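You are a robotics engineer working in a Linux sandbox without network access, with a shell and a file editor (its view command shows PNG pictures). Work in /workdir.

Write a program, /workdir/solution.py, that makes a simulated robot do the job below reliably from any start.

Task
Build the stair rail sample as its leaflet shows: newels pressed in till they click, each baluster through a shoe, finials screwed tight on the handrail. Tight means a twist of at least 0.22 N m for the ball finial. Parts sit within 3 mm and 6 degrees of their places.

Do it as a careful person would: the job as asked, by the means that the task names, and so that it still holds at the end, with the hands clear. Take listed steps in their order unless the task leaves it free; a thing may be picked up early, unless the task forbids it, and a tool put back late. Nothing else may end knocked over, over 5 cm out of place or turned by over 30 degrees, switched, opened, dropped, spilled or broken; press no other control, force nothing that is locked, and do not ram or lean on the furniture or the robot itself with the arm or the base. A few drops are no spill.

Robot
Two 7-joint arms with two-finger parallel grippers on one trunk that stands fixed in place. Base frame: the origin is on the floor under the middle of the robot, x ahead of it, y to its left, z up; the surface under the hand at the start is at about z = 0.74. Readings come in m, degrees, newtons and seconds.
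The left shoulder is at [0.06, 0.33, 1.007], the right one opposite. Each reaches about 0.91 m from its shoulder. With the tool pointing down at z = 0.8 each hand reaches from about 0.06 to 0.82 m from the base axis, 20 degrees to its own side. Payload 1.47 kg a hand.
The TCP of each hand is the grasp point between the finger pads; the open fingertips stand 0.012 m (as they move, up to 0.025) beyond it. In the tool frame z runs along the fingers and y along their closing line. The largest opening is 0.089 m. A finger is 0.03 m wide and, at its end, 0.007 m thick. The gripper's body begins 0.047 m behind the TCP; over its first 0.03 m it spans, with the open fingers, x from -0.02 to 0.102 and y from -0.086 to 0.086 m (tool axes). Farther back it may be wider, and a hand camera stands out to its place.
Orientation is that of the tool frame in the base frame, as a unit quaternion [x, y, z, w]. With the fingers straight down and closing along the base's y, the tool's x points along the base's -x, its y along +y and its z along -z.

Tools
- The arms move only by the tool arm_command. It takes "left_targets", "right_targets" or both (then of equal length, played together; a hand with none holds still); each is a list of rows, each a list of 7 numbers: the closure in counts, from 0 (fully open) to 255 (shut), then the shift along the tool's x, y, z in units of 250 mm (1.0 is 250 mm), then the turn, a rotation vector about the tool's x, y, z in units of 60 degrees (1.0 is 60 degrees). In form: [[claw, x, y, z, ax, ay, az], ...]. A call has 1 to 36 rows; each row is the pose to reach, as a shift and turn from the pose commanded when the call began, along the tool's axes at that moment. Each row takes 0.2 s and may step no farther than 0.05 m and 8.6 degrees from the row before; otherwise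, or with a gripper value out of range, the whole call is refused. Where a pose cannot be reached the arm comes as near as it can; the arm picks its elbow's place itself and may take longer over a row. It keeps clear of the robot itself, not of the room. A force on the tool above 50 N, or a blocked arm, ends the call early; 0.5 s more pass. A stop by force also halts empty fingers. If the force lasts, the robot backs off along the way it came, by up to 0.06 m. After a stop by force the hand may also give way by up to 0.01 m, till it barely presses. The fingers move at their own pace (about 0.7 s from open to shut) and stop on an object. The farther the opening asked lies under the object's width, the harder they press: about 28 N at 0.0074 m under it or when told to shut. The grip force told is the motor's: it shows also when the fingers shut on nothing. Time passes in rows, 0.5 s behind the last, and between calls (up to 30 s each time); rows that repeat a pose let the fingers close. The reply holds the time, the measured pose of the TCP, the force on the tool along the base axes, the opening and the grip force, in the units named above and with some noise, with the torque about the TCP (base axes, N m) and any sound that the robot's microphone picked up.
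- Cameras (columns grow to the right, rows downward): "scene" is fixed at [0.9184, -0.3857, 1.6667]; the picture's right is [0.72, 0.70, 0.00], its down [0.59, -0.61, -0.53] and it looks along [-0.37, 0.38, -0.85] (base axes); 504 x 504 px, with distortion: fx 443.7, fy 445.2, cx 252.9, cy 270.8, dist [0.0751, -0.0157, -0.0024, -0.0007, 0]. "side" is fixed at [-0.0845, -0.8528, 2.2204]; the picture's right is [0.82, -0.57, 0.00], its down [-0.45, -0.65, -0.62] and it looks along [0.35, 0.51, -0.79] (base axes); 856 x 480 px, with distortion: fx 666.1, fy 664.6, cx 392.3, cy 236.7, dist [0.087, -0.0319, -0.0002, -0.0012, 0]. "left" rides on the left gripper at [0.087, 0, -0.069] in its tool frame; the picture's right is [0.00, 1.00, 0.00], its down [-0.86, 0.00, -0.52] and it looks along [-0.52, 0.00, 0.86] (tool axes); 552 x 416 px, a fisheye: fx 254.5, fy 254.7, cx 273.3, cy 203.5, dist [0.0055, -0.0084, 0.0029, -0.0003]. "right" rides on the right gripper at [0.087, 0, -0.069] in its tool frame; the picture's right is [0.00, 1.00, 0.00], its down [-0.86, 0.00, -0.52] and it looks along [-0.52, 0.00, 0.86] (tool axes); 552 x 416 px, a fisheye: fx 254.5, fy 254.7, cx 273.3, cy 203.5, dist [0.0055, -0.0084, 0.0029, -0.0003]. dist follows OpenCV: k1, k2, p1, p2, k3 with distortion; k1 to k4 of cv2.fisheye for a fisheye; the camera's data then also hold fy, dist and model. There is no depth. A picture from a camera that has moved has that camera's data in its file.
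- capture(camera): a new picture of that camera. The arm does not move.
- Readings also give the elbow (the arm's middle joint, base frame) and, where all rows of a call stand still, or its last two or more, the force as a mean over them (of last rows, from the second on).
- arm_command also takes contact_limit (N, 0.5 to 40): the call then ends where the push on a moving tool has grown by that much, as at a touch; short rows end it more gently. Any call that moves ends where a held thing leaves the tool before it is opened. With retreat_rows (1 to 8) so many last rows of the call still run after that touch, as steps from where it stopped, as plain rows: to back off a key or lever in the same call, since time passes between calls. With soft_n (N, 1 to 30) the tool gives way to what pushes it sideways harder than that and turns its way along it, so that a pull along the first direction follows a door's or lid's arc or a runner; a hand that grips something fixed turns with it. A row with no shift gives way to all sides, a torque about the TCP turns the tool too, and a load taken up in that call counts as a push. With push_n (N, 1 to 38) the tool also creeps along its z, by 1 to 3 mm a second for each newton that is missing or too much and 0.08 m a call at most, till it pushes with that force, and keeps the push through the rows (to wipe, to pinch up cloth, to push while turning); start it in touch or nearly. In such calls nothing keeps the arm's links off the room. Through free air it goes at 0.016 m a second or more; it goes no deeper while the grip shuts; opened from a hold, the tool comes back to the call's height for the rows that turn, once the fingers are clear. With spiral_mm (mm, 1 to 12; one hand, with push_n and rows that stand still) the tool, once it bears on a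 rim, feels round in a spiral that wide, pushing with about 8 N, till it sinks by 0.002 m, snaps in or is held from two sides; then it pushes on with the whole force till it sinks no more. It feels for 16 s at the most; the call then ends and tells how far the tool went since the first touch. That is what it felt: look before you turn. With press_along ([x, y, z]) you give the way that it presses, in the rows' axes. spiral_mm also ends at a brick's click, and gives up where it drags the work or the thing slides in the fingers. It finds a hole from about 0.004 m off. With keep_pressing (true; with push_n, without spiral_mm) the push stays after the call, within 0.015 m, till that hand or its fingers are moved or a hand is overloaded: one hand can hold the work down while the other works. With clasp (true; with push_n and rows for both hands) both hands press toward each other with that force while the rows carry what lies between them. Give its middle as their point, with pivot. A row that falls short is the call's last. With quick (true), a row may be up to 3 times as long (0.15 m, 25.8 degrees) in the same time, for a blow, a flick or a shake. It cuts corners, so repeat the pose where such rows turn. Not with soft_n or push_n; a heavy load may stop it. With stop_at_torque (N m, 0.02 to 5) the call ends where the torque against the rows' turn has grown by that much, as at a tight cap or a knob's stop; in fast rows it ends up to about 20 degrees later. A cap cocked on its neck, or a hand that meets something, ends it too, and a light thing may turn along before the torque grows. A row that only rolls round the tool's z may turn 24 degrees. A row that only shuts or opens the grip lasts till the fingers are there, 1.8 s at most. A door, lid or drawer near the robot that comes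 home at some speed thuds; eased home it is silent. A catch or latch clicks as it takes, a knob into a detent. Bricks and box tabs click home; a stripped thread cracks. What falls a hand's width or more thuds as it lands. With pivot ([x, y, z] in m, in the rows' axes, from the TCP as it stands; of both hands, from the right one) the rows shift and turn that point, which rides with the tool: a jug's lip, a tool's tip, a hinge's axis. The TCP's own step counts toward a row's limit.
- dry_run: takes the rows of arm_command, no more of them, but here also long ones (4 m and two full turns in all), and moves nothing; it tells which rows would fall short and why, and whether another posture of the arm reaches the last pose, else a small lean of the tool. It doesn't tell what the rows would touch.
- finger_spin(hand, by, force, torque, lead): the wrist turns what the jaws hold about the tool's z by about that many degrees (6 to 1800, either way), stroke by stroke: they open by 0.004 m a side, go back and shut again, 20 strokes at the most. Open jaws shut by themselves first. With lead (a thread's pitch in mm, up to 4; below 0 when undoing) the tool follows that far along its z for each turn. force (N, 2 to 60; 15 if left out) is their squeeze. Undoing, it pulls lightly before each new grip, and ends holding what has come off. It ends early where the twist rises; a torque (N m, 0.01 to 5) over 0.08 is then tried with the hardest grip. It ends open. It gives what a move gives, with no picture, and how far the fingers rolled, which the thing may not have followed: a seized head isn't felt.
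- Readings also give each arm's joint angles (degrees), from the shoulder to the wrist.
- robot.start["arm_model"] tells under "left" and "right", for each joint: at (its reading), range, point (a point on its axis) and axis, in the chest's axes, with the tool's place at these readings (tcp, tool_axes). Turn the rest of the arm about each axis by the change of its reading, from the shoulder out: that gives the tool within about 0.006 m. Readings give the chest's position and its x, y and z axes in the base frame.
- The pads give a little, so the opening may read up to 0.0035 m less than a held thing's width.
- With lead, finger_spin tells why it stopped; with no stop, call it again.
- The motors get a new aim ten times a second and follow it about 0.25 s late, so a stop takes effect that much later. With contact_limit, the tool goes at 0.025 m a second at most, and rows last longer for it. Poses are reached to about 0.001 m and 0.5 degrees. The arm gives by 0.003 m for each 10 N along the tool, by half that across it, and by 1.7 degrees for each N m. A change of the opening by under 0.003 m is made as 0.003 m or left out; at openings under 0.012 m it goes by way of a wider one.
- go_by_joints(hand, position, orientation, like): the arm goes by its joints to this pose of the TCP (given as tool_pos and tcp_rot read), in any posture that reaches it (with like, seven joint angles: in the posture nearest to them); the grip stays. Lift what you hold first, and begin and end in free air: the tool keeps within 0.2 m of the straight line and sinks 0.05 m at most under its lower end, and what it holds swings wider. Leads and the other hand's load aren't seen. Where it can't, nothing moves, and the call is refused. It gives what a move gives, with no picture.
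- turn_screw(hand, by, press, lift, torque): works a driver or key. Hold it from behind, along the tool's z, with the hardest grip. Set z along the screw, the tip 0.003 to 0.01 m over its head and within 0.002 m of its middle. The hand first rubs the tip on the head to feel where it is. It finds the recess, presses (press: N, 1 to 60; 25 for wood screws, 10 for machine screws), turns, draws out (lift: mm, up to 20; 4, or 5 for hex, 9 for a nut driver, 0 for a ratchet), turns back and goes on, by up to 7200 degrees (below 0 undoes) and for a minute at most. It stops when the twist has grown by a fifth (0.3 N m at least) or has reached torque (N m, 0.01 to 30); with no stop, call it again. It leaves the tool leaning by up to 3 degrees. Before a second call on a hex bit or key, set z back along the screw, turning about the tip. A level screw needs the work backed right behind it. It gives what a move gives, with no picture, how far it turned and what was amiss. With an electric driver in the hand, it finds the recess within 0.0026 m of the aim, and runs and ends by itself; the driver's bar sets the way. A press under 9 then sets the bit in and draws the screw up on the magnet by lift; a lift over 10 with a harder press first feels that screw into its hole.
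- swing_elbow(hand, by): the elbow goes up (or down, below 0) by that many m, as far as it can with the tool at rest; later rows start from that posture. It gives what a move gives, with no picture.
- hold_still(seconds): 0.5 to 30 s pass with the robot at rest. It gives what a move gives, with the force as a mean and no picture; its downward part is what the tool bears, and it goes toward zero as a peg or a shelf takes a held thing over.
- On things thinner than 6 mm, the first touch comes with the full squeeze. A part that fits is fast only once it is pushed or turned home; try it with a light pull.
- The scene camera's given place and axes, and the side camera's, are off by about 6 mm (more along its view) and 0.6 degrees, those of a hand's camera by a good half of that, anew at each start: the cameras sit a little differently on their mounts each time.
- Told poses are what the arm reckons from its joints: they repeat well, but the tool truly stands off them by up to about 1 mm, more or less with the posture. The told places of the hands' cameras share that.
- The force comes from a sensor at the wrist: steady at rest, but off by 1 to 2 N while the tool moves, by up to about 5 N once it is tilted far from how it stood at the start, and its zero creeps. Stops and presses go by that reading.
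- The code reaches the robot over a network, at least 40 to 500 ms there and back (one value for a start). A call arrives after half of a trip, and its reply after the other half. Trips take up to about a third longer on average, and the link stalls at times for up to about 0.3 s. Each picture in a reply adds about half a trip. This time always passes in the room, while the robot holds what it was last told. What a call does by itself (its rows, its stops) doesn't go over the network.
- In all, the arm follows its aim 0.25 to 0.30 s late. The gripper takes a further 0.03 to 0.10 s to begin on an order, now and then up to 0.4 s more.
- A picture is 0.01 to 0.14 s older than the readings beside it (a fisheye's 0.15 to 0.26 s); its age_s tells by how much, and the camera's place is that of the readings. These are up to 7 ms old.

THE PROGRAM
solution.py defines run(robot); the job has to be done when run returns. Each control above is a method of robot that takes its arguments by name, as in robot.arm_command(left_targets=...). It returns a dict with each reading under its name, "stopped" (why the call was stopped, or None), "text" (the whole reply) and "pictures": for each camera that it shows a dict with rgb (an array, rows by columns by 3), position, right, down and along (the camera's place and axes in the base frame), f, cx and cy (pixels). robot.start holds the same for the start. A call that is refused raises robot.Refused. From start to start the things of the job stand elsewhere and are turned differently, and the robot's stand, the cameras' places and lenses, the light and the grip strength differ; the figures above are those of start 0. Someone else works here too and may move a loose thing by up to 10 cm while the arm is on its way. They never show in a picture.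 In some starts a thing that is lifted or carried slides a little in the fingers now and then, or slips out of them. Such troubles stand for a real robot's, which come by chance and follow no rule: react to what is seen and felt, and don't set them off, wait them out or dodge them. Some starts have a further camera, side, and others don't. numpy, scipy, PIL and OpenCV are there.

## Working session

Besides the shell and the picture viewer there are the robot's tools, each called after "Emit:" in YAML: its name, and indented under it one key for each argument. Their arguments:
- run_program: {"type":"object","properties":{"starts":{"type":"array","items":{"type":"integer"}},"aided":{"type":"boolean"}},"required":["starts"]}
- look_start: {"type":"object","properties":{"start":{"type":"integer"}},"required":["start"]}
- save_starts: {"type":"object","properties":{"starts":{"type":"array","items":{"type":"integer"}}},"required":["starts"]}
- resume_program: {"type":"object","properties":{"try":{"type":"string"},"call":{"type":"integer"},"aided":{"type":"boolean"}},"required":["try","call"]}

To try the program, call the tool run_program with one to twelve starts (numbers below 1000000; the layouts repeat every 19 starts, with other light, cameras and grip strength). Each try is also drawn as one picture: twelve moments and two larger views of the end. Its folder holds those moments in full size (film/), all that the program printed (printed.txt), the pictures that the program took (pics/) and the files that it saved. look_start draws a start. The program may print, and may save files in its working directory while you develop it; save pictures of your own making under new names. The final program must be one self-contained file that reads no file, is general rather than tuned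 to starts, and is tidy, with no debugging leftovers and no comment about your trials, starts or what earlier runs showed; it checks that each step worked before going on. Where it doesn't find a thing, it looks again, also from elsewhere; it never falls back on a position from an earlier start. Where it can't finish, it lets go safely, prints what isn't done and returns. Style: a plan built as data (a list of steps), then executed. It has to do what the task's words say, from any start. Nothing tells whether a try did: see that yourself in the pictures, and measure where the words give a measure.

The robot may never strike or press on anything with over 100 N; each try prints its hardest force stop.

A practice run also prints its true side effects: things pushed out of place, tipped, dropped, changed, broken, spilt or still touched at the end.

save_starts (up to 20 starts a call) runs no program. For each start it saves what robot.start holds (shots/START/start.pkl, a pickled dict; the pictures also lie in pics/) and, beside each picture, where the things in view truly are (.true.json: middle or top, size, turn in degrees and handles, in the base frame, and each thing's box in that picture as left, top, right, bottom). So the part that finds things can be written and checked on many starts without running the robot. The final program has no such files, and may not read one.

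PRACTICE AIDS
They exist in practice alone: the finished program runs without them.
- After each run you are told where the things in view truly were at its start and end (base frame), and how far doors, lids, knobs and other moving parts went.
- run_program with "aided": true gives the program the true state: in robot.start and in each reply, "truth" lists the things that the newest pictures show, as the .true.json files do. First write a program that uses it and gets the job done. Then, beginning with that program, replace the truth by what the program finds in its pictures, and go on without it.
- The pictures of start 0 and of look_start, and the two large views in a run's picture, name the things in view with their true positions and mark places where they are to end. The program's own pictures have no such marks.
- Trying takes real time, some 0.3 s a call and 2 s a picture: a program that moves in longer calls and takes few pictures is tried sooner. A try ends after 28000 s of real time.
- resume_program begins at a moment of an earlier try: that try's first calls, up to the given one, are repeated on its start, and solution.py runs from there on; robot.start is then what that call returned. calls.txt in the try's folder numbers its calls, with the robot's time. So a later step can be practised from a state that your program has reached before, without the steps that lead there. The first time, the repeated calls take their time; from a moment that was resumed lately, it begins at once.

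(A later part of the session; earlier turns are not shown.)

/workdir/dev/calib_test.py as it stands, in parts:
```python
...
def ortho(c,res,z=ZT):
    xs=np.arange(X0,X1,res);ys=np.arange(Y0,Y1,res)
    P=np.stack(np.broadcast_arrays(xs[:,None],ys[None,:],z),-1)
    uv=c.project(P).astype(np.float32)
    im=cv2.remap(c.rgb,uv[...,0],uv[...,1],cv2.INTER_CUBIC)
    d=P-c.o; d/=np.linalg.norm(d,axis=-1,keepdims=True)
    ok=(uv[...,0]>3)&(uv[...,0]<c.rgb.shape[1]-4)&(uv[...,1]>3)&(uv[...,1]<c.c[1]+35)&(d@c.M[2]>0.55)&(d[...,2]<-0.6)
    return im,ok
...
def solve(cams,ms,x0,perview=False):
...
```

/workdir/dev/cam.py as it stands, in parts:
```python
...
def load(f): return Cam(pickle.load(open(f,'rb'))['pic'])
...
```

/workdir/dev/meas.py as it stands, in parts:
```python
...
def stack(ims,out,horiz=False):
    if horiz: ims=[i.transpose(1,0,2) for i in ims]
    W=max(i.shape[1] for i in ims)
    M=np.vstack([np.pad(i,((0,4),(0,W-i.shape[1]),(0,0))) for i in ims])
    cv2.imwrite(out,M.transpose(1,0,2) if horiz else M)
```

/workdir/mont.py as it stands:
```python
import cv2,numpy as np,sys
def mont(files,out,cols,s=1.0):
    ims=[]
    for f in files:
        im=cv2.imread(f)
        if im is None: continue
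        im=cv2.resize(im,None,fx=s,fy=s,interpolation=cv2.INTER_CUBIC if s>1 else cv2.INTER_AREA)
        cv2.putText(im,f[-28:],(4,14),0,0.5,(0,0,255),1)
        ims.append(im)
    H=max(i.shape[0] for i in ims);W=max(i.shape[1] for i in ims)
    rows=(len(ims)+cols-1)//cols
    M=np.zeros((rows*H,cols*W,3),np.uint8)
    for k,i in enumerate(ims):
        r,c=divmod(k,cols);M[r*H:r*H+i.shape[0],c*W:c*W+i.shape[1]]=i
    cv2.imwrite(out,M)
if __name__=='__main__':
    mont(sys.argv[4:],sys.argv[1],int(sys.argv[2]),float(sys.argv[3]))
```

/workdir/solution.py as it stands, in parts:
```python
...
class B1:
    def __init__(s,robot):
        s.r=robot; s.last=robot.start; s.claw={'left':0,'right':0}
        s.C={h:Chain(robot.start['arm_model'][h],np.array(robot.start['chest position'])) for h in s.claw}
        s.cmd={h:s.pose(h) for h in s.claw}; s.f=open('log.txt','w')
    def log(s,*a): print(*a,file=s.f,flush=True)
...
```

View /workdir/v/a.png

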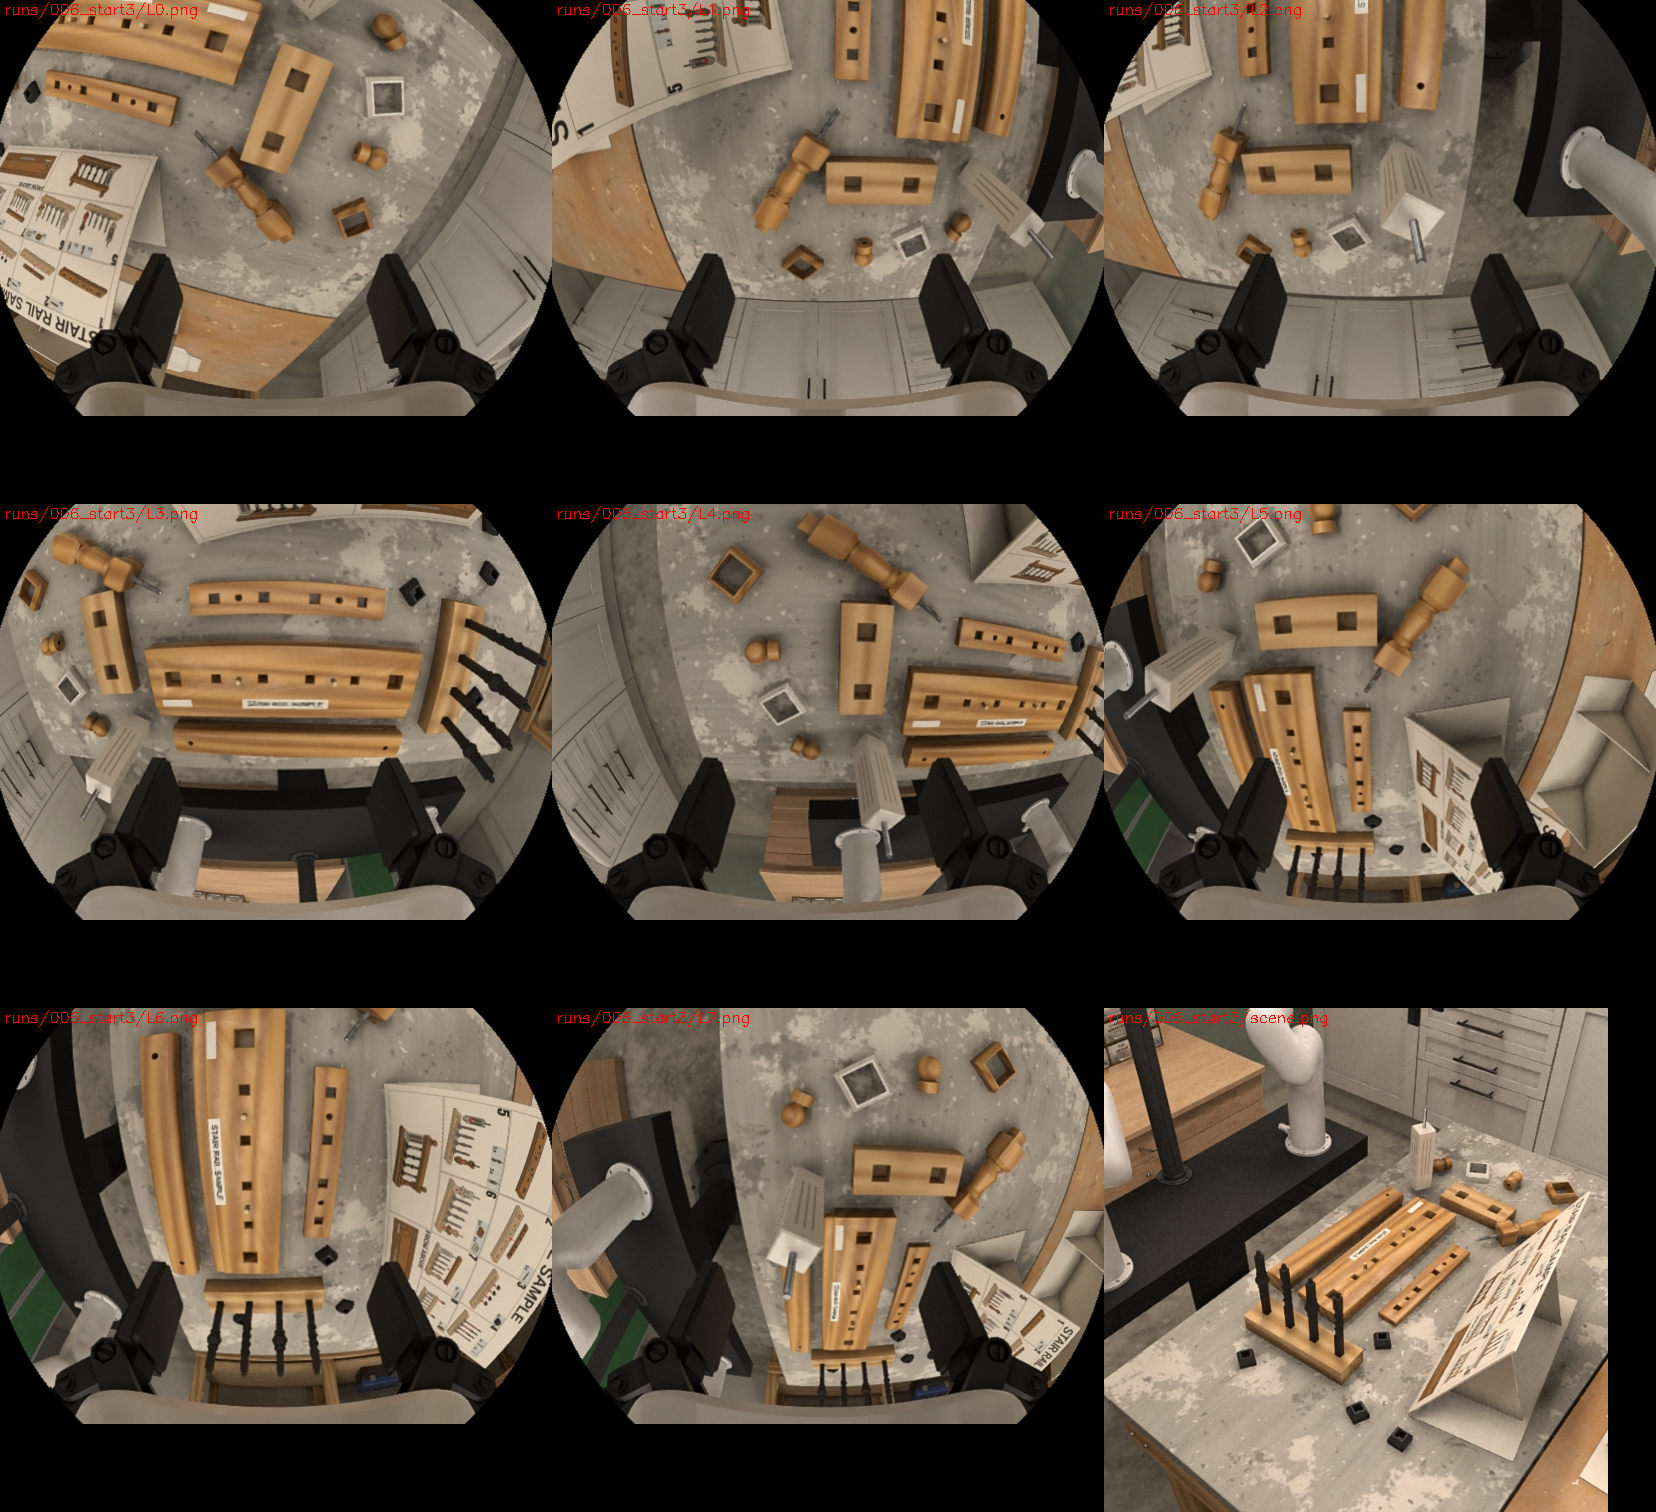

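View /workdir/v/b.png

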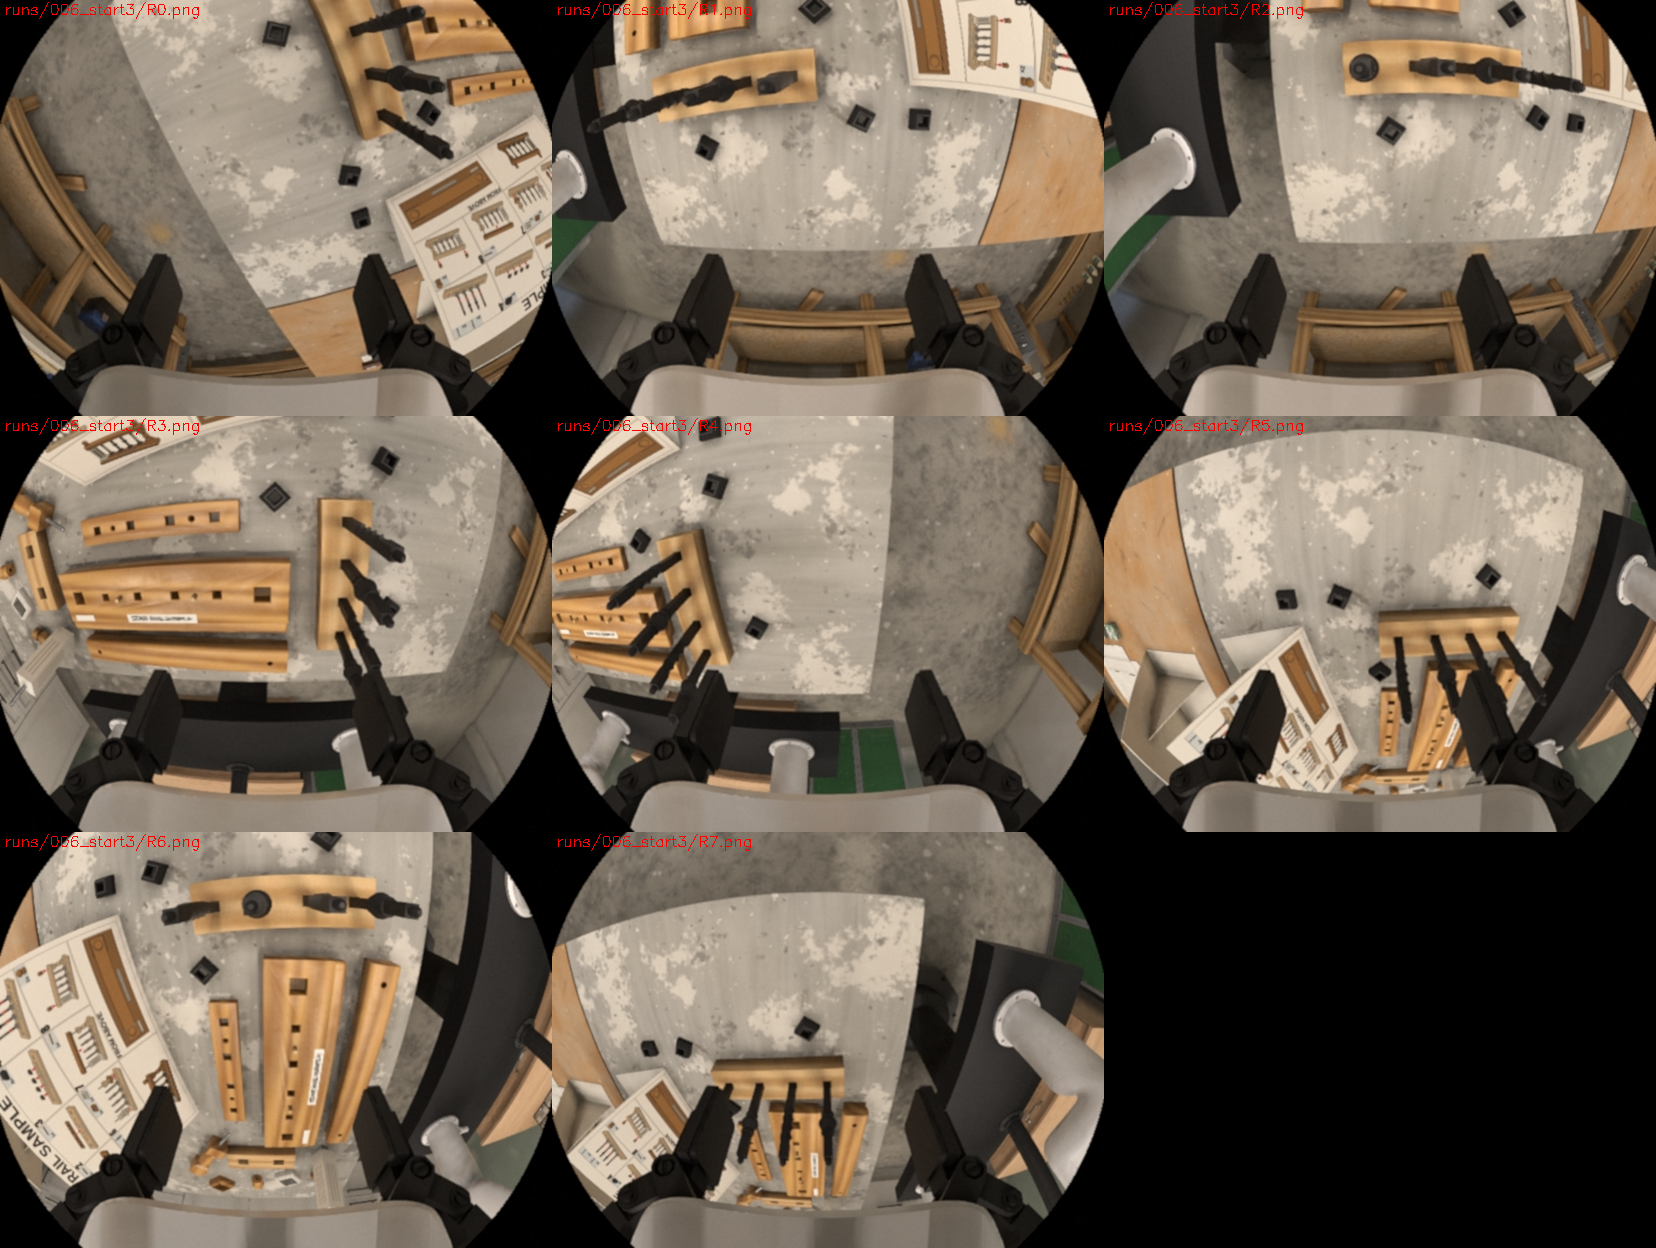

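```bash
cd /workdir; mkdir -p sv; for s in 0 1 2 3 4 5 6 7 8 9; do ln -sfn ../runs/006_start$s sv/$s; done; for s in 10 11 12 13 14 15 16 17 18; do ln -sfn ../runs/007_start$s sv/$s; done; python3 mont.py v/a.png 5 0.62 $(for s in $(seq 0 18); do echo sv/$s/L1.png; done); python3 - <<'E'
import sys;sys.path.insert(0,'dev')
from calib_test import *
for s in (0,3,7,12):
  for h in 'LR':
    out=[]
    for k in range(8):
        c=load(f'sv/{s}/{h}{k}.pkl');im,ok=ortho(c,0.004)
        f=im[ok].astype(float)+1;sat=(f[:,0]-f[:,2])/f.sum(1);m=np.median(f[sat<np.percentile(sat,30)+0.05],0)
        out.append(f"{m[1]:.0f}/{m[0]/m[1]:.2f}/{m[2]/m[1]:.2f} b{c.rgb[405:412,250:300].mean():.0f}")
    print(s,h,' | '.join(out))
E
```

```text
0 L 146/1.07/0.91 b124 | 137/1.08/0.91 b138 | 138/1.07/0.91 b163 | 134/1.07/0.91 b151 | 142/1.08/0.92 b169 | 125/1.07/0.90 b113 | 141/1.08/0.91 b129 | 114/1.07/0.90 b106
0 R 162/1.07/0.91 b136 | 180/1.08/0.91 b162 | 158/1.08/0.91 b141 | 151/1.07/0.91 b144 | 139/1.08/0.91 b139 | 160/1.07/0.91 b106 | 168/1.08/0.92 b141 | 156/1.08/0.91 b121
3 L 135/1.08/0.87 b106 | 124/1.09/0.86 b114 | 126/1.09/0.87 b112 | 131/1.08/0.88 b131 | 122/1.08/0.88 b110 | 121/1.09/0.87 b111 | 134/1.08/0.87 b119 | 133/1.08/0.87 b112
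3 R 151/1.08/0.90 b144 | 172/1.07/0.90 b164 | 171/1.07/0.91 b162 | 152/1.07/0.89 b136 | 155/1.08/0.89 b131 | 171/1.08/0.91 b114 | 160/1.07/0.89 b107 | 161/1.07/0.91 b88
7 L 145/1.07/0.88 b115 | 152/1.07/0.87 b145 | 152/1.07/0.88 b131 | 145/1.07/0.88 b150 | 131/1.08/0.87 b141 | 140/1.07/0.87 b108 | 155/1.07/0.86 b119 | 150/1.07/0.88 b116
7 R 160/1.07/0.88 b146 | 165/1.07/0.88 b160 | 159/1.07/0.89 b150 | 149/1.07/0.88 b155 | 164/1.07/0.88 b158 | 154/1.07/0.88 b110 | 161/1.07/0.88 b121 | 162/1.07/0.88 b112
12 L 163/1.02/0.96 b124 | 143/1.01/0.94 b123 | 139/1.01/0.95 b145 | 157/1.01/0.96 b160 | 152/1.01/0.95 b153 | 137/1.02/0.95 b118 | 156/1.02/0.94 b136 | 159/1.02/0.96 b142
12 R 150/0.98/0.98 b146 | 160/0.97/0.98 b152 | 152/0.98/0.98 b146 | 143/0.99/0.99 b137 | 140/0.99/0.97 b145 | 154/0.98/0.98 b96 | 155/0.98/0.99 b121 | 142/0.98/0.99 b112
```

View /workdir/v/a.png

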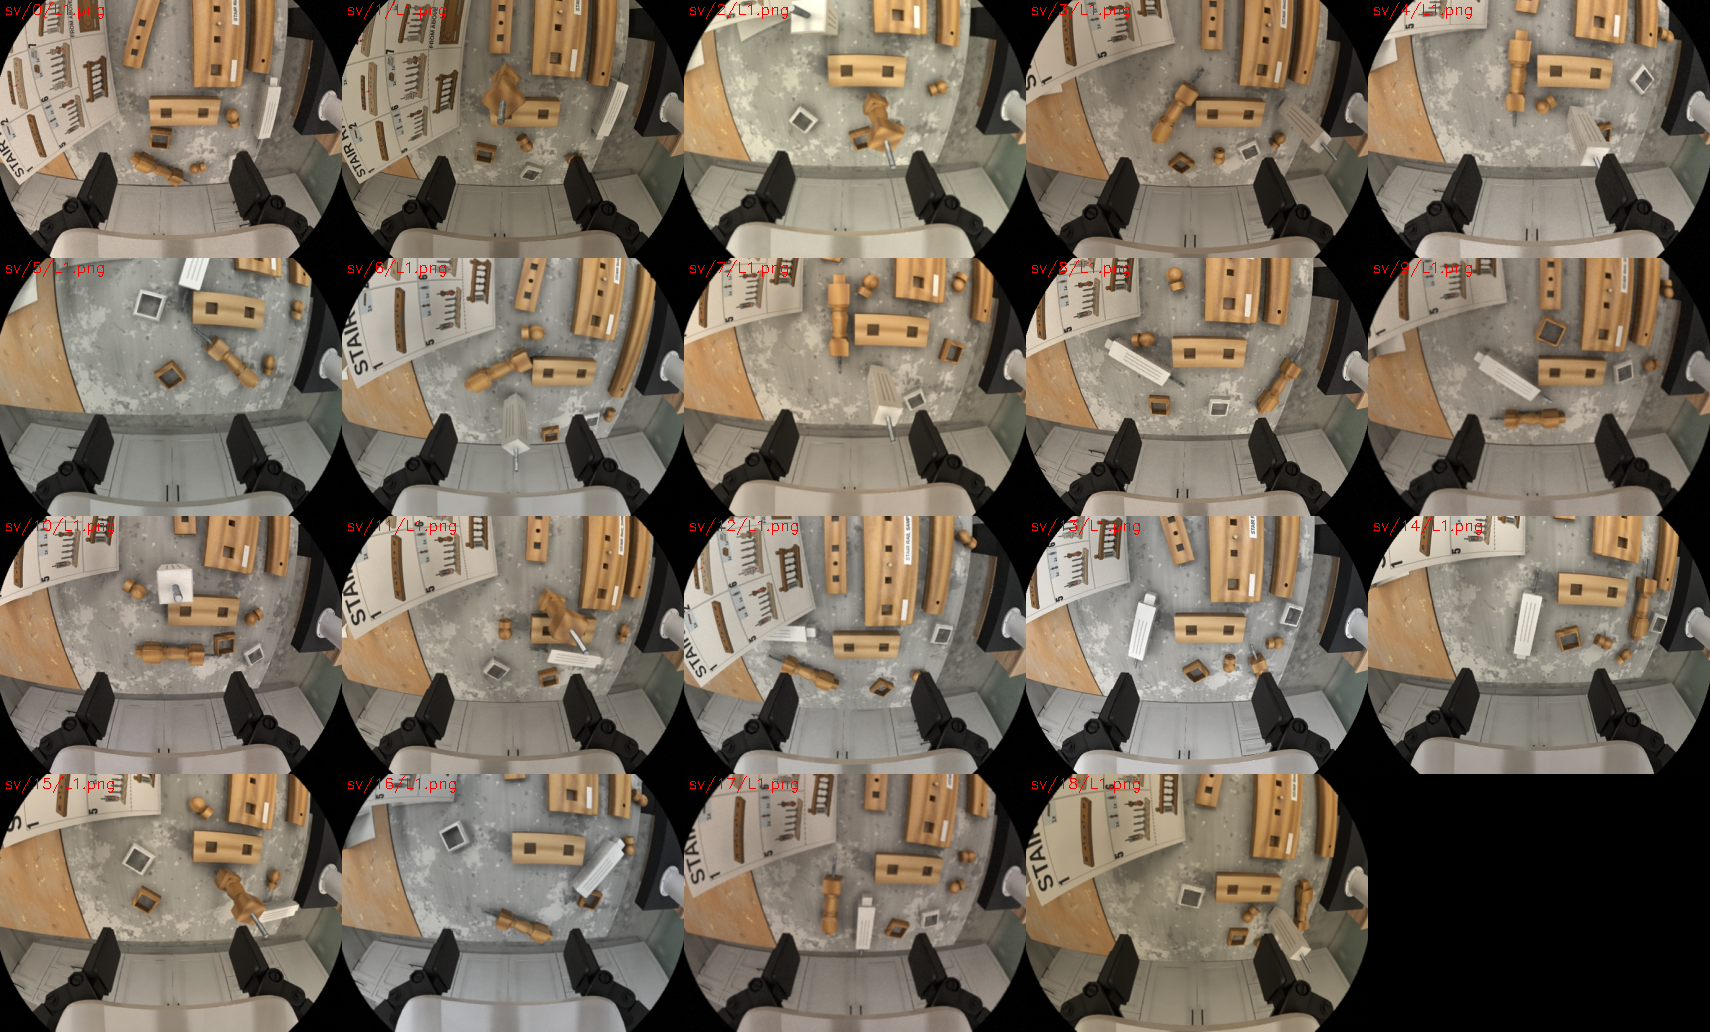

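```bash
mkdir -p /workdir/src; cd /workdir; cat > src/00_head.py <<'E'
"""Builds the stair rail sample with two arms and the cameras on their hands.

The hands survey the table, calibrate their cameras on it and fit edge models to the parts. The plan
is a list of steps; each step looks again, moves one part along a checked path and verifies the result.
Lengths are in metres (part drawings in millimetres), angles in degrees, poses are 4 x 4 matrices.
"""
import itertools

import cv2
import numpy as np
from scipy.optimize import least_squares
from scipy.spatial.transform import Rotation

MM = 0.001
TABLE = 0.74
HANDS = ("left", "right")


# ---------------------------------------------------------------- geometry

def unit(v):
    v = np.asarray(v, float)
    return v / (np.linalg.norm(v, axis=-1, keepdims=True) + 1e-12)


def frame(axes=np.eye(3), origin=(0, 0, 0)):
    pose = np.eye(4)
    pose[:3, :3], pose[:3, 3] = axes, origin
    return pose


def shift(x=0.0, y=0.0, z=0.0):
    return frame(origin=(x, y, z))


def turn(axis, degrees):
    return frame(Rotation.from_euler(axis, degrees, degrees=True).as_matrix())


def inverse(pose):
    return frame(pose[:3, :3].T, -pose[:3, :3].T @ pose[:3, 3])


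def carry(pose, points):
    return np.asarray(points) @ pose[:3, :3].T + pose[:3, 3]


def squared(axes):
    """The rotation matrix nearest to a rounded one."""
    u, _, vt = np.linalg.svd(np.asarray(axes, float))
    return u @ vt


def nudged(pose, twist, pivot):
    """The pose after a shift twist[:3] and a turn twist[3:] (radians) about the pivot."""
    axes = Rotation.from_rotvec(twist[3:]).as_matrix()
    return frame(axes, pivot + twist[:3] - axes @ pivot) @ pose


def angle_between(a, b):
    """Degrees of turn from one pose to another."""
    cosine = (np.sum(a[:3, :3] * b[:3, :3]) - 1) / 2
    return float(np.degrees(np.arccos(np.clip(cosine, -1, 1))))


def distance(a, b):
    return float(np.linalg.norm(a[:3, 3] - b[:3, 3]))


def tool_pose(position, yaw, tilt=0.0):
    """A tool that points down, turned by yaw and leaning by tilt (above 0: camera on top)."""
    return shift(*position) @ turn("z", yaw) @ turn("y", 180 + tilt)


def box_table(rows):
    """Boxes given in millimetres as (x0, x1, y0, y1, z0, z1), as (poses, half sizes)."""
    spans = np.array(rows, float).reshape(-1, 3, 2) * MM
    return np.array([shift(*middle) for middle in spans.mean(2)]), np.abs(np.diff(spans)[..., 0]) / 2

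E
cat > src/10_shapes.py <<'E'

# ---------------------------------------------------------------- the parts as drawings

def oblong(z, length, width=None, x=0.0, y=0.0):
    a, b = length / 2, (width or length) / 2
    return np.array([[x + a, y + b, z], [x - a, y + b, z], [x - a, y - b, z], [x + a, y - b, z]])


def circle(z, radius, x=0.0, y=0.0, corners=16):
    t = np.arange(corners) * 2 * np.pi / corners
    radius = radius * (1 + 1 / np.cos(np.pi / corners)) / 2
    return np.stack([x + radius * np.cos(t), y + radius * np.sin(t), np.full(corners, float(z))], 1)


def squares(*sections):
    return [oblong(z, side) for z, side in sections]


def turned(*sections, x=0.0, corners=16):
    return [circle(z, radius, x, corners=corners) for z, radius in sections]


def moulding(half_length, *profile):
    """A bar along x; its profile (y, z) runs anticlockwise."""
    return [np.array([[x, y, z] for y, z in profile], float) for x in (-half_length, half_length)]


SILHOUETTE, STEP, CREASE = 0, 1, 2
WOOD, IRON, WHITE, STEEL = range(4)


class Shape:
    """A rigid thing: stacks of rings for its look, marks on its faces and boxes for its bulk.

    solids: (material, rings); marks: (outline, face normal, is the inside brighter); hollow: rings of a bore.
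    """

    def __init__(self, solids, boxes, marks=(), hollow=None, spacing=3.0, turns=1):
        self.material = solids[0][0]
        self.boxes = box_table(boxes)
        self.turns = turns
        self._edges, self._hulls = [], []
        for material, rings in solids:
            self._add_solid(material, np.array(rings, float), hollow)
        for outline, normal, brighter in marks:
            self._add_mark(np.array(outline, float), np.array(normal, float), brighter)
        self._sample(spacing)
        most = max(len(hull) for hull in self._hulls)
        self.planes = np.array([np.resize(hull, (most, 4)) for hull in self._hulls]) * [1, 1, 1, MM]
        self.corners = np.concatenate([np.concatenate(rings) for _, rings in solids]) * MM
        self.middle = (self.corners.min(0) + self.corners.max(0)) / 2
        self.radius = np.linalg.norm(self.corners - self.middle, axis=1).max()

    def _add_solid(self, material, rings, hollow):
        axis = unit(rings[-1].mean(0) - rings[0].mean(0))
        normals, centres = self._faces(rings)
        for k in range(len(rings) - 1):
            sides = np.c_[normals[k], np.sum(normals[k] * centres[k], 1)]
            ends = [[*-axis, -axis @ rings[k, 0]], [*axis, axis @ rings[k + 1, 0]]]
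            if hollow is None and axis @ (rings[k + 1, 0] - rings[k, 0]) > 0.01:
                self._hulls.append(np.r_[sides, ends])
        if hollow is None:
            return self._add_skin(material, rings, axis)
        bore = np.array(hollow, float)
        self._add_skin(material, np.r_[bore[:1], rings, bore[::-1]], None)
        sides = np.c_[normals[-1], np.sum(normals[-1] * centres[-1], 1)]
        for normal, centre in zip(*[faces[0] for faces in self._faces(bore)]):
            self._hulls.append(np.r_[sides, [[*-axis, -axis @ rings[0, 0]], ends[1], [*-normal, -normal @ centre]]])

    @staticmethod
    def _faces(rings):
        beside = np.roll(rings, -1, 1)
        normals = unit(np.cross(beside[1:] - rings[:-1], rings[1:] - beside[:-1]))
        return normals, (rings[:-1] + rings[1:] + beside[:-1] + beside[1:]) / 4

    def _add_skin(self, material, rings, axis):
        """Edges with the two faces that meet there; without an axis the rings close on themselves."""
        normals, centres = self._faces(rings)
        count, corners = rings.shape[:2]
        for k, j in itertools.product(range(count), range(corners)):
            a, b = rings[k, j], rings[k, (j + 1) % corners]
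            if k < count - 1:
                self._edges.append((a, rings[k + 1, j], normals[k, j - 1], normals[k, j],
                                    centres[k, j - 1], centres[k, j], material, corners < 12, 0))
            if axis is None and k == count - 1:
                continue
            below = (normals[k - 1, j], centres[k - 1, j]) if k or axis is None else (-axis, rings[0].mean(0))
            above = (normals[k, j], centres[k, j]) if k < count - 1 else (axis, rings[k].mean(0))
            self._edges.append((a, b, below[0], above[0], below[1], above[1], material, True, 0))

    def _add_mark(self, outline, normal, brighter):
        middle = outline.mean(0)
        for a, b in zip(outline, np.roll(outline, -1, 0)):
            beyond = a + b - middle
            sides = (middle, beyond) if brighter else (beyond, middle)
            self._edges.append((a, b, normal, normal, *sides, self.material, False, 1))

    def _sample(self, spacing):
        a, b, n1, n2, c1, c2, material, crisp, mark = (np.array(column) for column in zip(*self._edges))
        length = np.linalg.norm(b - a, axis=1)
        along = unit(b - a)
        into = [unit(c - a - along * np.sum((c - a) * along, 1, keepdims=True)) for c in (c1, c2)]
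        counts = np.maximum(1, np.round(length / spacing)).astype(int)
        edge = np.repeat(np.arange(len(a)), counts)
        share = np.concatenate([(np.arange(n) + 0.5) / n for n in counts])
        self.points = (a[edge] + (b - a)[edge] * share[:, None]) * MM
        self.along, self.length = along[edge], (length / counts)[edge] * MM
        self.normals, self.into = np.stack([n1, n2], 1)[edge], np.stack(into, 1)[edge]
        self.sharp = (crisp & (np.sum(n1 * n2, 1) < 0.8))[edge]
        self.stuff, self.mark = material[edge], mark[edge] > 0

    def hides(self, eye, points, slack=0.0003):
        """Which of the points lie behind this thing as seen from the eye (all in its own frame)."""
        rays = points - eye
        reach = np.clip((rays @ (self.middle - eye)) / np.sum(rays * rays, 1), 0, 1)
        near = np.linalg.norm(eye + rays * reach[:, None] - self.middle, axis=1) < self.radius
        hidden = np.zeros(len(points), bool)
        if near.any():
            room = (self.planes[..., 3] - slack - self.planes[..., :3] @ eye)[..., None]
            rate = self.planes[..., :3] @ rays[near].T
            crossing = room / np.where(np.abs(rate) < 1e-12, 1e-12, rate)
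            enter = np.where(rate < -1e-12, crossing, 0).max(1)
            leave = np.where(rate > -1e-12, crossing, 1).min(1)
            hidden[near] = (np.maximum(enter, 0) < np.minimum(leave, 1)).any(0)
        return hidden

    def contains(self, points, slack=0.0):
        return ((self.planes[..., :3] @ points.T) < self.planes[..., 3:] + slack).all(1).any(0)

    def alike(self):
        """The turns that leave the thing looking the same."""
        return [turn("z", 360 * k / self.turns) for k in range(self.turns)]


UP, DOWNWARD = (0, 0, 1), (0, 0, -1)
BALUSTER_HOLES, NEWEL_HOLES, DOWELS = (-102, -34, 34, 102), (-170, 170), (-68, 68)


def newel_shape(material, body, marks=()):
    return Shape([*[(material, rings) for rings in body], (material, squares((0, 24), (22, 24))),
                  (STEEL, turned((180, 4), (233, 4), corners=12))],
                 [(-12, 12, -12, 12, 0, 22), (-21, 21, -21, 21, 22, 180), (-4, 4, -4, 4, 180, 233)],
                 marks, spacing=4, turns=4)


def flutes():
    face = [np.array([[21, y - 1.5, 50], [21, y + 1.5, 50], [21, y + 1.5, 160], [21, y - 1.5, 160]])
            for y in (-10, 0, 10)]
    return [(carry(turn("z", yaw), outline), carry(turn("z", yaw), (1, 0, 0)), False)
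            for yaw in (0, 90, 180, 270) for outline in face]


def skirt_shape(material):
    walls = [(-29.5, 29.5, 21.7, 29.5, 0, 26), (-29.5, 29.5, -29.5, -21.7, 0, 26)]
    walls += [(y0, y1, x0, x1, z0, z1) for x0, x1, y0, y1, z0, z1 in walls]
    return Shape([(material, squares((0, 59), (26, 50)))], walls, hollow=squares((0, 43.5), (26, 43.5)), turns=4)


def baluster_shape(ornament, radius):
    return Shape([(IRON, squares((0, 12.7), (182, 12.7))), (IRON, turned((182, 4), (189, 4), (193, 2), corners=12)),
                  (IRON, turned(*ornament))],
                 [(-6.4, 6.4, -6.4, 6.4, 0, 182), (-4, 4, -4, 4, 182, 193),
                  (-radius, radius, -radius, radius, ornament[0][0], ornament[-1][0])], spacing=4, turns=4)


BASE = Shape(
    [(WOOD, moulding(210, (50, 0), (50, 32), (-50, 32), (-50, 0))),
     (WOOD, moulding(210, (-50, 14), (-50, 32), (-59, 32), (-65, 29.5), (-68, 23), (-65, 16.5), (-59, 14))),
     *[(WOOD, turned((32, 4), (47, 4), x=x, corners=12)) for x in DOWELS]],
    [(-210, 210, -68, 50, 0, 32), (-72, -64, -4, 4, 32, 47), (64, 72, -4, 4, 32, 47)],
    [*[(oblong(32, 14, x=x), UP, False) for x in BALUSTER_HOLES],
     *[(oblong(32, 25.4, x=x), UP, False) for x in NEWEL_HOLES],
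     (oblong(32, 132, 16, y=-42), UP, True), (oblong(32, 50, 12, x=-172, y=-42), UP, True)], spacing=5)
SHOE_RAIL = Shape(
    [(WOOD, [oblong(0, 274, 46), oblong(16, 274, 46)])], [(-137, 137, -23, 23, 0, 16)],
    [mark for z, normal in ((16, UP), (0, DOWNWARD)) for mark in
     [*[(oblong(z, 14, x=x), normal, False) for x in BALUSTER_HOLES],
      *[(circle(z, 4.5, x, corners=8), normal, False) for x in DOWELS]]], spacing=4, turns=2)
HANDRAIL = Shape(
    [(WOOD, moulding(200, (23, 0), (26, 10), (26, 28), (24.5, 34), (20, 38.5), (14, 40),
                     (-14, 40), (-20, 38.5), (-24.5, 34), (-26, 28), (-26, 10), (-23, 0)))],
    [(-200, 200, -26, 26, 0, 40)],
    [(circle(z, 5, x, corners=8), normal, False) for x in NEWEL_HOLES for z, normal in ((40, UP), (0, DOWNWARD))],
    spacing=5, turns=2)
SHOE = Shape([(IRON, squares((0, 32), (9.5, 32), (22, 21)))], [(-16, 16, -16, 16, 0, 22)], spacing=2, turns=4)
TWISTED = baluster_shape(((79, 6), (82, 7.6), (151, 7.6), (154, 6)), 8)
KNUCKLE = baluster_shape(((98, 7), (108, 9), (114, 13), (118, 13.5), (122, 13), (128, 9), (138, 7)), 13)
WHITE_NEWEL = newel_shape(WHITE, [squares((22, 42), (180, 42))], flutes())
OAK_NEWEL = newel_shape(WOOD, [squares((22, 42), (64, 42), (74, 30)), squares((140, 30), (148, 42), (180, 42)),
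                               turned((74, 13), (88, 16.5), (126, 14), (140, 13))])
WHITE_SKIRT, OAK_SKIRT = skirt_shape(WHITE), skirt_shape(WOOD)
FINIAL = Shape(
    [(WOOD, turned((0, 15), (16, 15))),
     (WOOD, turned((16, 10), *[(35 + 17 * np.sin(t), 17 * np.cos(t)) for t in np.radians(range(-54, 90, 17))]))],
    [(-14, 14, -14, 14, 0, 18), (-15.5, 15.5, -15.5, 15.5, 18, 52)],
    [(circle(0, 4.5, corners=8), DOWNWARD, False)], spacing=2.5, turns=24)
RACK = Shape([(WOOD, [oblong(0, 240, 60), oblong(30, 240, 60)])], [(-120, 120, -30, 30, 0, 30)], spacing=5, turns=2)
STAND = Shape([(WOOD, [oblong(0, 170, 70), oblong(30, 170, 70)])], [(-85, 85, -35, 35, 0, 30)],
              [(oblong(30, 26, x=x), UP, False) for x in (-42, 42)], spacing=5, turns=2)
LEAFLET = Shape([(WHITE, moulding(210, (0, 0), (260, 0), (150, 250)))], [(-210, 210, 0, 260, 0, 250)], spacing=12)


def finger_tip(opening):
    """How far the fingertips stand beyond the TCP; the fingers swing on links of 55 mm."""
    return (np.sqrt(55 ** 2 - (opening / MM / 2 - 9) ** 2) - 30) * MM


def gripper_rows(opening):
    """The hand as boxes in the tool frame (millimetres); the first four are the fingers."""
    y, tip = opening / MM / 2, finger_tip(opening) / MM
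    side = [(-16, 16, y, y + 8, tip - 12, tip), (-16, 16, y, y + 14, tip - 62, tip - 12),
            (-12, 12, y, y + 24, tip - 75, tip - 50), (-9, 9, 30, y * 0.8 + 54, tip - 105, tip - 62)]
    rows = [row for x0, x1, y0, y1, z0, z1 in side for row in ((x0, x1, y0, y1, z0, z1), (x0, x1, -y1, -y0, z0, z1))]
    return rows + [(-22, 30, -53, 53, -80, -45), (-38, 38, -55, 55, -170, -80), (-58, -30, -20, 20, -122, -82),
                   (72, 113, -16, 16, -100, -65), (35, 90, -12, 12, -130, -85)]

E
cat > src/20_view.py <<'E'

# ---------------------------------------------------------------- pictures

class View:
    """A hand camera's picture with its place; mount is the camera's own error, colour its white."""

    def __init__(self, picture, tool, opening, mount=np.eye(4), colour=None):
        self.rgb = np.asarray(picture["rgb"], np.float32)
        self.told = frame(squared([picture["right"], picture["down"], picture["along"]]).T, picture["position"])
        self.focal = np.array([picture["f"], picture["fy"]])
        self.centre = np.array([picture["cx"], picture["cy"]])
        self.lens = np.array(picture["dist"], float)
        self.tool, self.opening = tool, opening
        self.place(mount)
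        self.free = self._free_pixels()
        self.balance(self.table_colour() if colour is None else colour)

    def place(self, mount):
        self.pose = self.told @ mount
        self.eye = self.pose[:3, 3]

    def project(self, points):
        x, y, z = np.moveaxis((points - self.eye) @ self.pose[:3, :3], -1, 0)
        radius = np.hypot(x, y) + 1e-9
        t = np.minimum(np.arctan2(radius, z), 1.6)
        k, t2 = self.lens, t * t
        scale = t * (1 + t2 * (k[0] + t2 * (k[1] + t2 * (k[2] + t2 * k[3])))) / radius
        return np.stack([x * scale * self.focal[0] + self.centre[0], y * scale * self.focal[1] + self.centre[1]], -1)

    @staticmethod
    def read(image, pixels, mode=cv2.INTER_LINEAR):
        grid = np.asarray(pixels, np.float32)
        values = cv2.remap(image, grid.reshape(len(grid), -1, 2), None, mode)
        return values.reshape(grid.shape[:-1] + image.shape[2:])

    def _free_pixels(self):
        """Where the picture shows the room: inside the lens's circle and not the hand itself."""
        height, width = self.rgb.shape[:2]
        v, u = np.mgrid[:height, :width]
        free = (np.hypot(u - self.centre[0], v - self.centre[1]) < 0.49 * width).astype(np.uint8)
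        free[:2], free[int(0.86 * height):], free[:, :2], free[:, -2:] = 0, 0, 0, 0
        for row in gripper_rows(self.opening)[:8]:
            spans = [np.linspace(low, high, 4) * MM for low, high in np.reshape(row, (3, 2))]
            pixels = self.project(carry(self.tool, np.array(list(itertools.product(*spans)))))
            cv2.fillConvexPoly(free, cv2.convexHull(pixels.round().astype(np.int32)), 0)
        return cv2.erode(free, np.ones((5, 5), np.uint8))

    def _table_pixels(self):
        pixels = self.project(table_grid(0.008)).reshape(-1, 1, 2)
        colours = self.read(self.rgb, pixels)[self.read(self.free, pixels, cv2.INTER_NEAREST) > 0] + 1
        return colours[colours.sum(1) > 150] if len(colours) > 200 else self.rgb[self.free > 0] + 1

    def table_colour(self):
        colours = self._table_pixels()
        warmth = (colours[:, 0] - colours[:, 2]) / colours.sum(1)
        grey = np.median(colours[warmth < np.percentile(warmth, 20) + 0.05], 0)
        return grey / grey.mean()

    def balance(self, colour):
        """Two channels, lightness and warmth, in which the table reads about (1, 0)."""
        colours = self._table_pixels() / colour
        grey = colours[np.abs(colours[:, 0] - colours[:, 2]) < 0.06 * colours.sum(1)]
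        level = np.clip(np.median(grey), 90, 200) if len(grey) > 50 else 140
        red, green, blue = np.moveaxis(self.rgb / (colour * level).astype(np.float32), -1, 0)
        self.tones = cv2.GaussianBlur(np.dstack([(red + green + blue) / 3, red - blue]), (0, 0), 0.6)


def stuff_of(tones):
    """How much lightness and warmth look like wood, iron and white paint, each from 0 to 1."""
    light, warmth = tones[..., 0], tones[..., 1] / (tones[..., 0] + 0.1)
    wood = np.clip((warmth - 0.15) / 0.3, 0, 1)
    iron = np.clip((0.6 - light) / 0.25, 0, 1) * (1 - wood)
    white = np.clip((light - 0.95) / 0.4, 0, 1) * (1 - wood)
    return np.stack([wood, iron, white], -1)


AREA = np.array([[0.2, 1.0], [-0.7, 0.72]])


def table_grid(step, z=TABLE, area=AREA):
    xs, ys = (np.arange(low, high, step, dtype=np.float32) for low, high in area)
    return np.stack(np.broadcast_arrays(xs[:, None], ys[None], np.float32(z)), -1)


# ---------------------------------------------------------------- calibration of a hand's camera

def table_matches(views, reach):
    """Spots of the table's grain found in two views each: (view, view, ray, ray), rays in camera axes."""
    grid, half, grains, usable = table_grid(MM), 12, [], []
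    for view in views:
        pixels = view.project(grid)
        tones = view.read(view.tones, pixels, cv2.INTER_CUBIC)
        rays = unit(grid - view.eye)
        bare = (stuff_of(cv2.GaussianBlur(tones, (0, 0), 1.5))[..., :2].sum(-1) < 0.15) & (rays[..., 2] < -0.6)
        bare &= (rays @ view.pose[:3, 2] > 0.55) & (view.read(view.free, pixels, cv2.INTER_NEAREST) > 0)
        usable.append(cv2.erode(bare.astype(np.uint8), np.ones((2 * half + 5,) * 2, np.uint8), borderValue=0))
        light = np.log(np.maximum(tones[..., 0], 0.05))
        grains.append(cv2.GaussianBlur(light, (0, 0), 1) - cv2.GaussianBlur(light, (0, 0), 6))
    found, wide = [], half + reach
    for i, j in itertools.combinations(range(len(views)), 2):
        both = np.pad((usable[i] & usable[j])[wide:-wide, wide:-wide], wide)
        spots = cv2.goodFeaturesToTrack(grains[i], 40, 0.02, 18, mask=both, blockSize=11) if both.any() else None
        for v, u in ([] if spots is None else spots.reshape(-1, 2).astype(int)):
            offset = peak_offset(cv2.matchTemplate(grains[j][u - wide:u + wide + 1, v - wide:v + wide + 1],
                                                   grains[i][u - half:u + half + 1, v - half:v + half + 1],
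                                                   cv2.TM_CCOEFF_NORMED))
            if offset is not None:
                found.append((i, j, carry(inverse(views[i].pose), grid[u, v]),
                              carry(inverse(views[j].pose), grid[u, v] + np.r_[offset, 0] * MM)))
    return found


def peak_offset(match):
    """Where a clear peak of a correlation lies from its middle, or None."""
    a, b = np.unravel_index(match.argmax(), match.shape)
    if match[a, b] < 0.75 or min(a, b) < 1 or max(a, b) > len(match) - 2:
        return None
    m = match[a - 1:a + 2, b - 1:b + 2].astype(float)
    mixed = (m[2, 2] + m[0, 0] - m[2, 0] - m[0, 2]) / 4
    curve = np.array([[m[2, 1] + m[0, 1] - 2 * m[1, 1], mixed], [mixed, m[1, 2] + m[1, 0] - 2 * m[1, 1]]])
    if np.linalg.eigvalsh(curve).max() > -0.02:
        return None
    return np.array([a, b]) - len(match) // 2 - np.linalg.solve(curve, [m[2, 1] - m[0, 1], m[1, 2] - m[1, 0]]) / 2


def calibrate(views):
    """The camera's mount error that makes all views agree on the table, and their misfit (None: too little seen)."""
    told, spread = np.array([view.told for view in views]), np.repeat([0.004, 0.008], 3)
    error, misfit = np.zeros(6), None
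    for reach in (16, 5):
        matches = table_matches(views, reach)
        if len(matches) < 60:
            break
        first, second, rays_first, rays_second = (np.array(column) for column in zip(*matches))

        def residuals(scaled):
            poses = told @ nudged(np.eye(4), scaled * spread, np.zeros(3))
            spots = []
            for index, rays in ((first, rays_first), (second, rays_second)):
                eye, way = poses[index, :3, 3], np.einsum("nij,nj->ni", poses[index, :3, :3], rays)
                spots.append(eye[:, :2] + way[:, :2] * ((TABLE - eye[:, 2]) / way[:, 2])[:, None])
            return np.r_[(spots[0] - spots[1]).ravel() / 0.0003, scaled]

        for loss in ("soft_l1", "cauchy"):
            result = least_squares(residuals, error, loss=loss)
            error = result.x
        misfit = float(np.median(np.abs(result.fun))) * 0.0003
        for view in views:
            view.place(nudged(np.eye(4), error * spread, np.zeros(3)))
    return nudged(np.eye(4), error * spread, np.zeros(3)), misfit

E
cat > build.py <<'E'
import glob,sys
# build.py [devfile] : concatenates src/*.py (+ a dev hook file) into solution.py
src=''.join(open(f).read() for f in sorted(glob.glob('/workdir/src/*.py'))).rstrip()+'\n'
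def text(): return src
if __name__=='__main__':
    extra=''.join('\n\n'+open(f).read() for f in sys.argv[1:])
    open('/workdir/solution.py','w').write(src+extra)
    print(len(src.splitlines()),'lines')
E
cat > dev/S.py <<'E'
# from S import * : everything in src, plus loaders for saved data
import glob,pickle,time,sys,os
for _f in sorted(glob.glob('/workdir/src/*.py')): exec(compile(open(_f).read(),_f,'exec'))
np.set_printoptions(suppress=True,linewidth=200,precision=4)
def load_view(f,mount=np.eye(4),colour=None):
    d=pickle.load(open(f,'rb')); o=np.array(d['pic']['position'])
    h=min(HANDS,key=lambda h:np.linalg.norm(o-d['cmd'][h][0]))
    v=View(d['pic'],frame(d['cmd'][h][1],d['cmd'][h][0]),d['last'][h+'_grip_width'],mount,colour); v.hand=h; v.name=f
    return v
def survey(s,fresh=False):
    f=f'/workdir/sv/cal{s}.pkl'; out=[]
    cal=pickle.load(open(f,'rb')) if os.path.exists(f) and not fresh else {}
    for h in 'LR':
        vs=[load_view(f'/workdir/sv/{s}/{h}{k}.pkl',*cal.get(h,(np.eye(4),None))[:2]) for k in range(8)]
        if h not in cal:
            col=np.median([v.table_colour() for v in vs],0)
            for v in vs: v.balance(col)
            m,e=calibrate(vs); cal[h]=(m,col,e)
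            pickle.dump(cal,open(f,'wb'))
        out+=vs
    return out,cal
E
cat > dev/t_cal.py <<'E'
import sys;sys.path.insert(0,'/workdir/dev')
from S import *
for s in map(int,sys.argv[1:]):
    t=time.time();vs,cal=survey(s,True)
    print(s,*[f"{h} {np.round(m[:3,3]*1000,1)} {np.round(Rotation.from_matrix(m[:3,:3]).as_rotvec(degrees=True),2)} {e*1000:.2f}" for h,(m,c,e) in cal.items()],round(time.time()-t,1),flush=True)
E
export OMP_NUM_THREADS=1 OPENBLAS_NUM_THREADS=1; (python3 dev/t_cal.py 0 1 2 3 4 5 6 7 8 9 > /tmp/a & python3 dev/t_cal.py 10 11 12 13 14 15 16 17 18 > /tmp/b; wait); cat /tmp/a /tmp/b
```

```text
0 L [-2.1  2.5  3.3] [-0.07 -0.04  0.43] 0.36 R [-0.7 -3.7 -7.3] [ 0.06 -0.47  0.12] 0.25 8.3
1 L [ 2.9 -1.7  0.5] [-0.21 -0.16 -0.01] 0.19 R [3.  0.1 4.4] [-0.32  0.04 -0.01] 0.27 8.1
2 L [3.6 2.2 1.9] [-0.29  0.16  0.1 ] 0.28 R [ 0.7 -0.3 -1. ] [-0.09  0.16 -0.14] 0.23 8.1
3 L [-0.5 -0.9  7.1] [-0.04  0.06 -0.2 ] 0.27 R [ 3.4 -2.2 -3.1] [ 0.17  0.34 -0.07] 0.16 8.1
4 L [-0.6  0.7  5.5] [-0.33  0.18  0.07] 0.22 R [-0.   2.2  2. ] [ 0.29 -0.07 -0.16] 0.44 8.6
5 L [ 0.8 -1.1  5.9] [-0.18 -0.16  0.34] 0.27 R [-4.3  0.3 -7.8] [-0.25  0.17 -0.35] 0.17 9.2
6 L [ 0.5 -0.7 -1. ] [ 0.31 -0.16 -0.15] 0.22 R [ 1.4  2.6 -6. ] [0.03 0.22 0.23] 0.19 8.4
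7 L [2.  2.2 0.4] [-0.1  -0.77 -0.26] 0.23 R [2.1 3.  0.1] [-0.31 -0.16  0.25] 0.20 8.2
8 L [ 0.8 -5.  -1.3] [-0.17  0.18  0.09] 0.22 R [-0.8 -0.1 -2.5] [-0.48 -0.16  0.16] 0.20 8.4
9 L [-3.2 -0.3  2. ] [ 0.28  0.37 -0.13] 0.46 R [ 3.4 -4.6  4.1] [-0.19  0.09  0.12] 0.22 8.3
10 L [ 0.2 -0.4  0.5] [0.07 0.4  0.19] 0.20 R [-1.1 -4.  -1.5] [-0.01  0.12  0.06] 0.22 8.3
11 L [ 3.4 -2.7  2.2] [-0.2  -0.05 -0.16] 0.27 R [ 1.8  3.3 -4.2] [ 0.12  0.1  -0.14] 0.22 7.9
12 L [-0.5 -1.8  4.5] [-0.4   0.23 -0.14] 0.31 R [0.7 3.3 0.2] [ 0.48 -0.03 -0.02] 0.20 7.8
13 L [ 0.3 -0.9  5.1] [-0.14  0.12  0.05] 0.23 R [ 3.9  3.2 -5.9] [-0.3   0.26 -0.49] 0.24 8.1
14 L [ 4.2  2.1 -0.8] [ 0.16 -0.11  0.1 ] 0.19 R [ 1.   0.3 -3.7] [-0.21 -0.05  0.54] 0.23 8.7
15 L [-2.7  1.3 -0.1] [ 0.02 -0.31  0.44] 0.22 R [-0.4  0.4 -8.9] [ 0.15 -0.33 -0.22] 0.25 8.7
16 L [ 2.  -1.2 -5.7] [ 0.05 -0.54  0.17] 0.21 R [-0.7  1.4 -2.2] [-0.09 -0.34  0.15] 0.25 8.6
17 L [ 0.4 -3.6  0.3] [-0.16 -0.08  0.01] 0.24 R [-1.8  0.9  1.5] [-0.13  0.02  0.04] 0.24 8.3
18 L [-0.1 -1.9  7.6] [0.22 0.16 0.18] 0.26 R [ 1.1 -0.8 -0.5] [-0.02 -0.09 -0.32] 0.24 8.4
```

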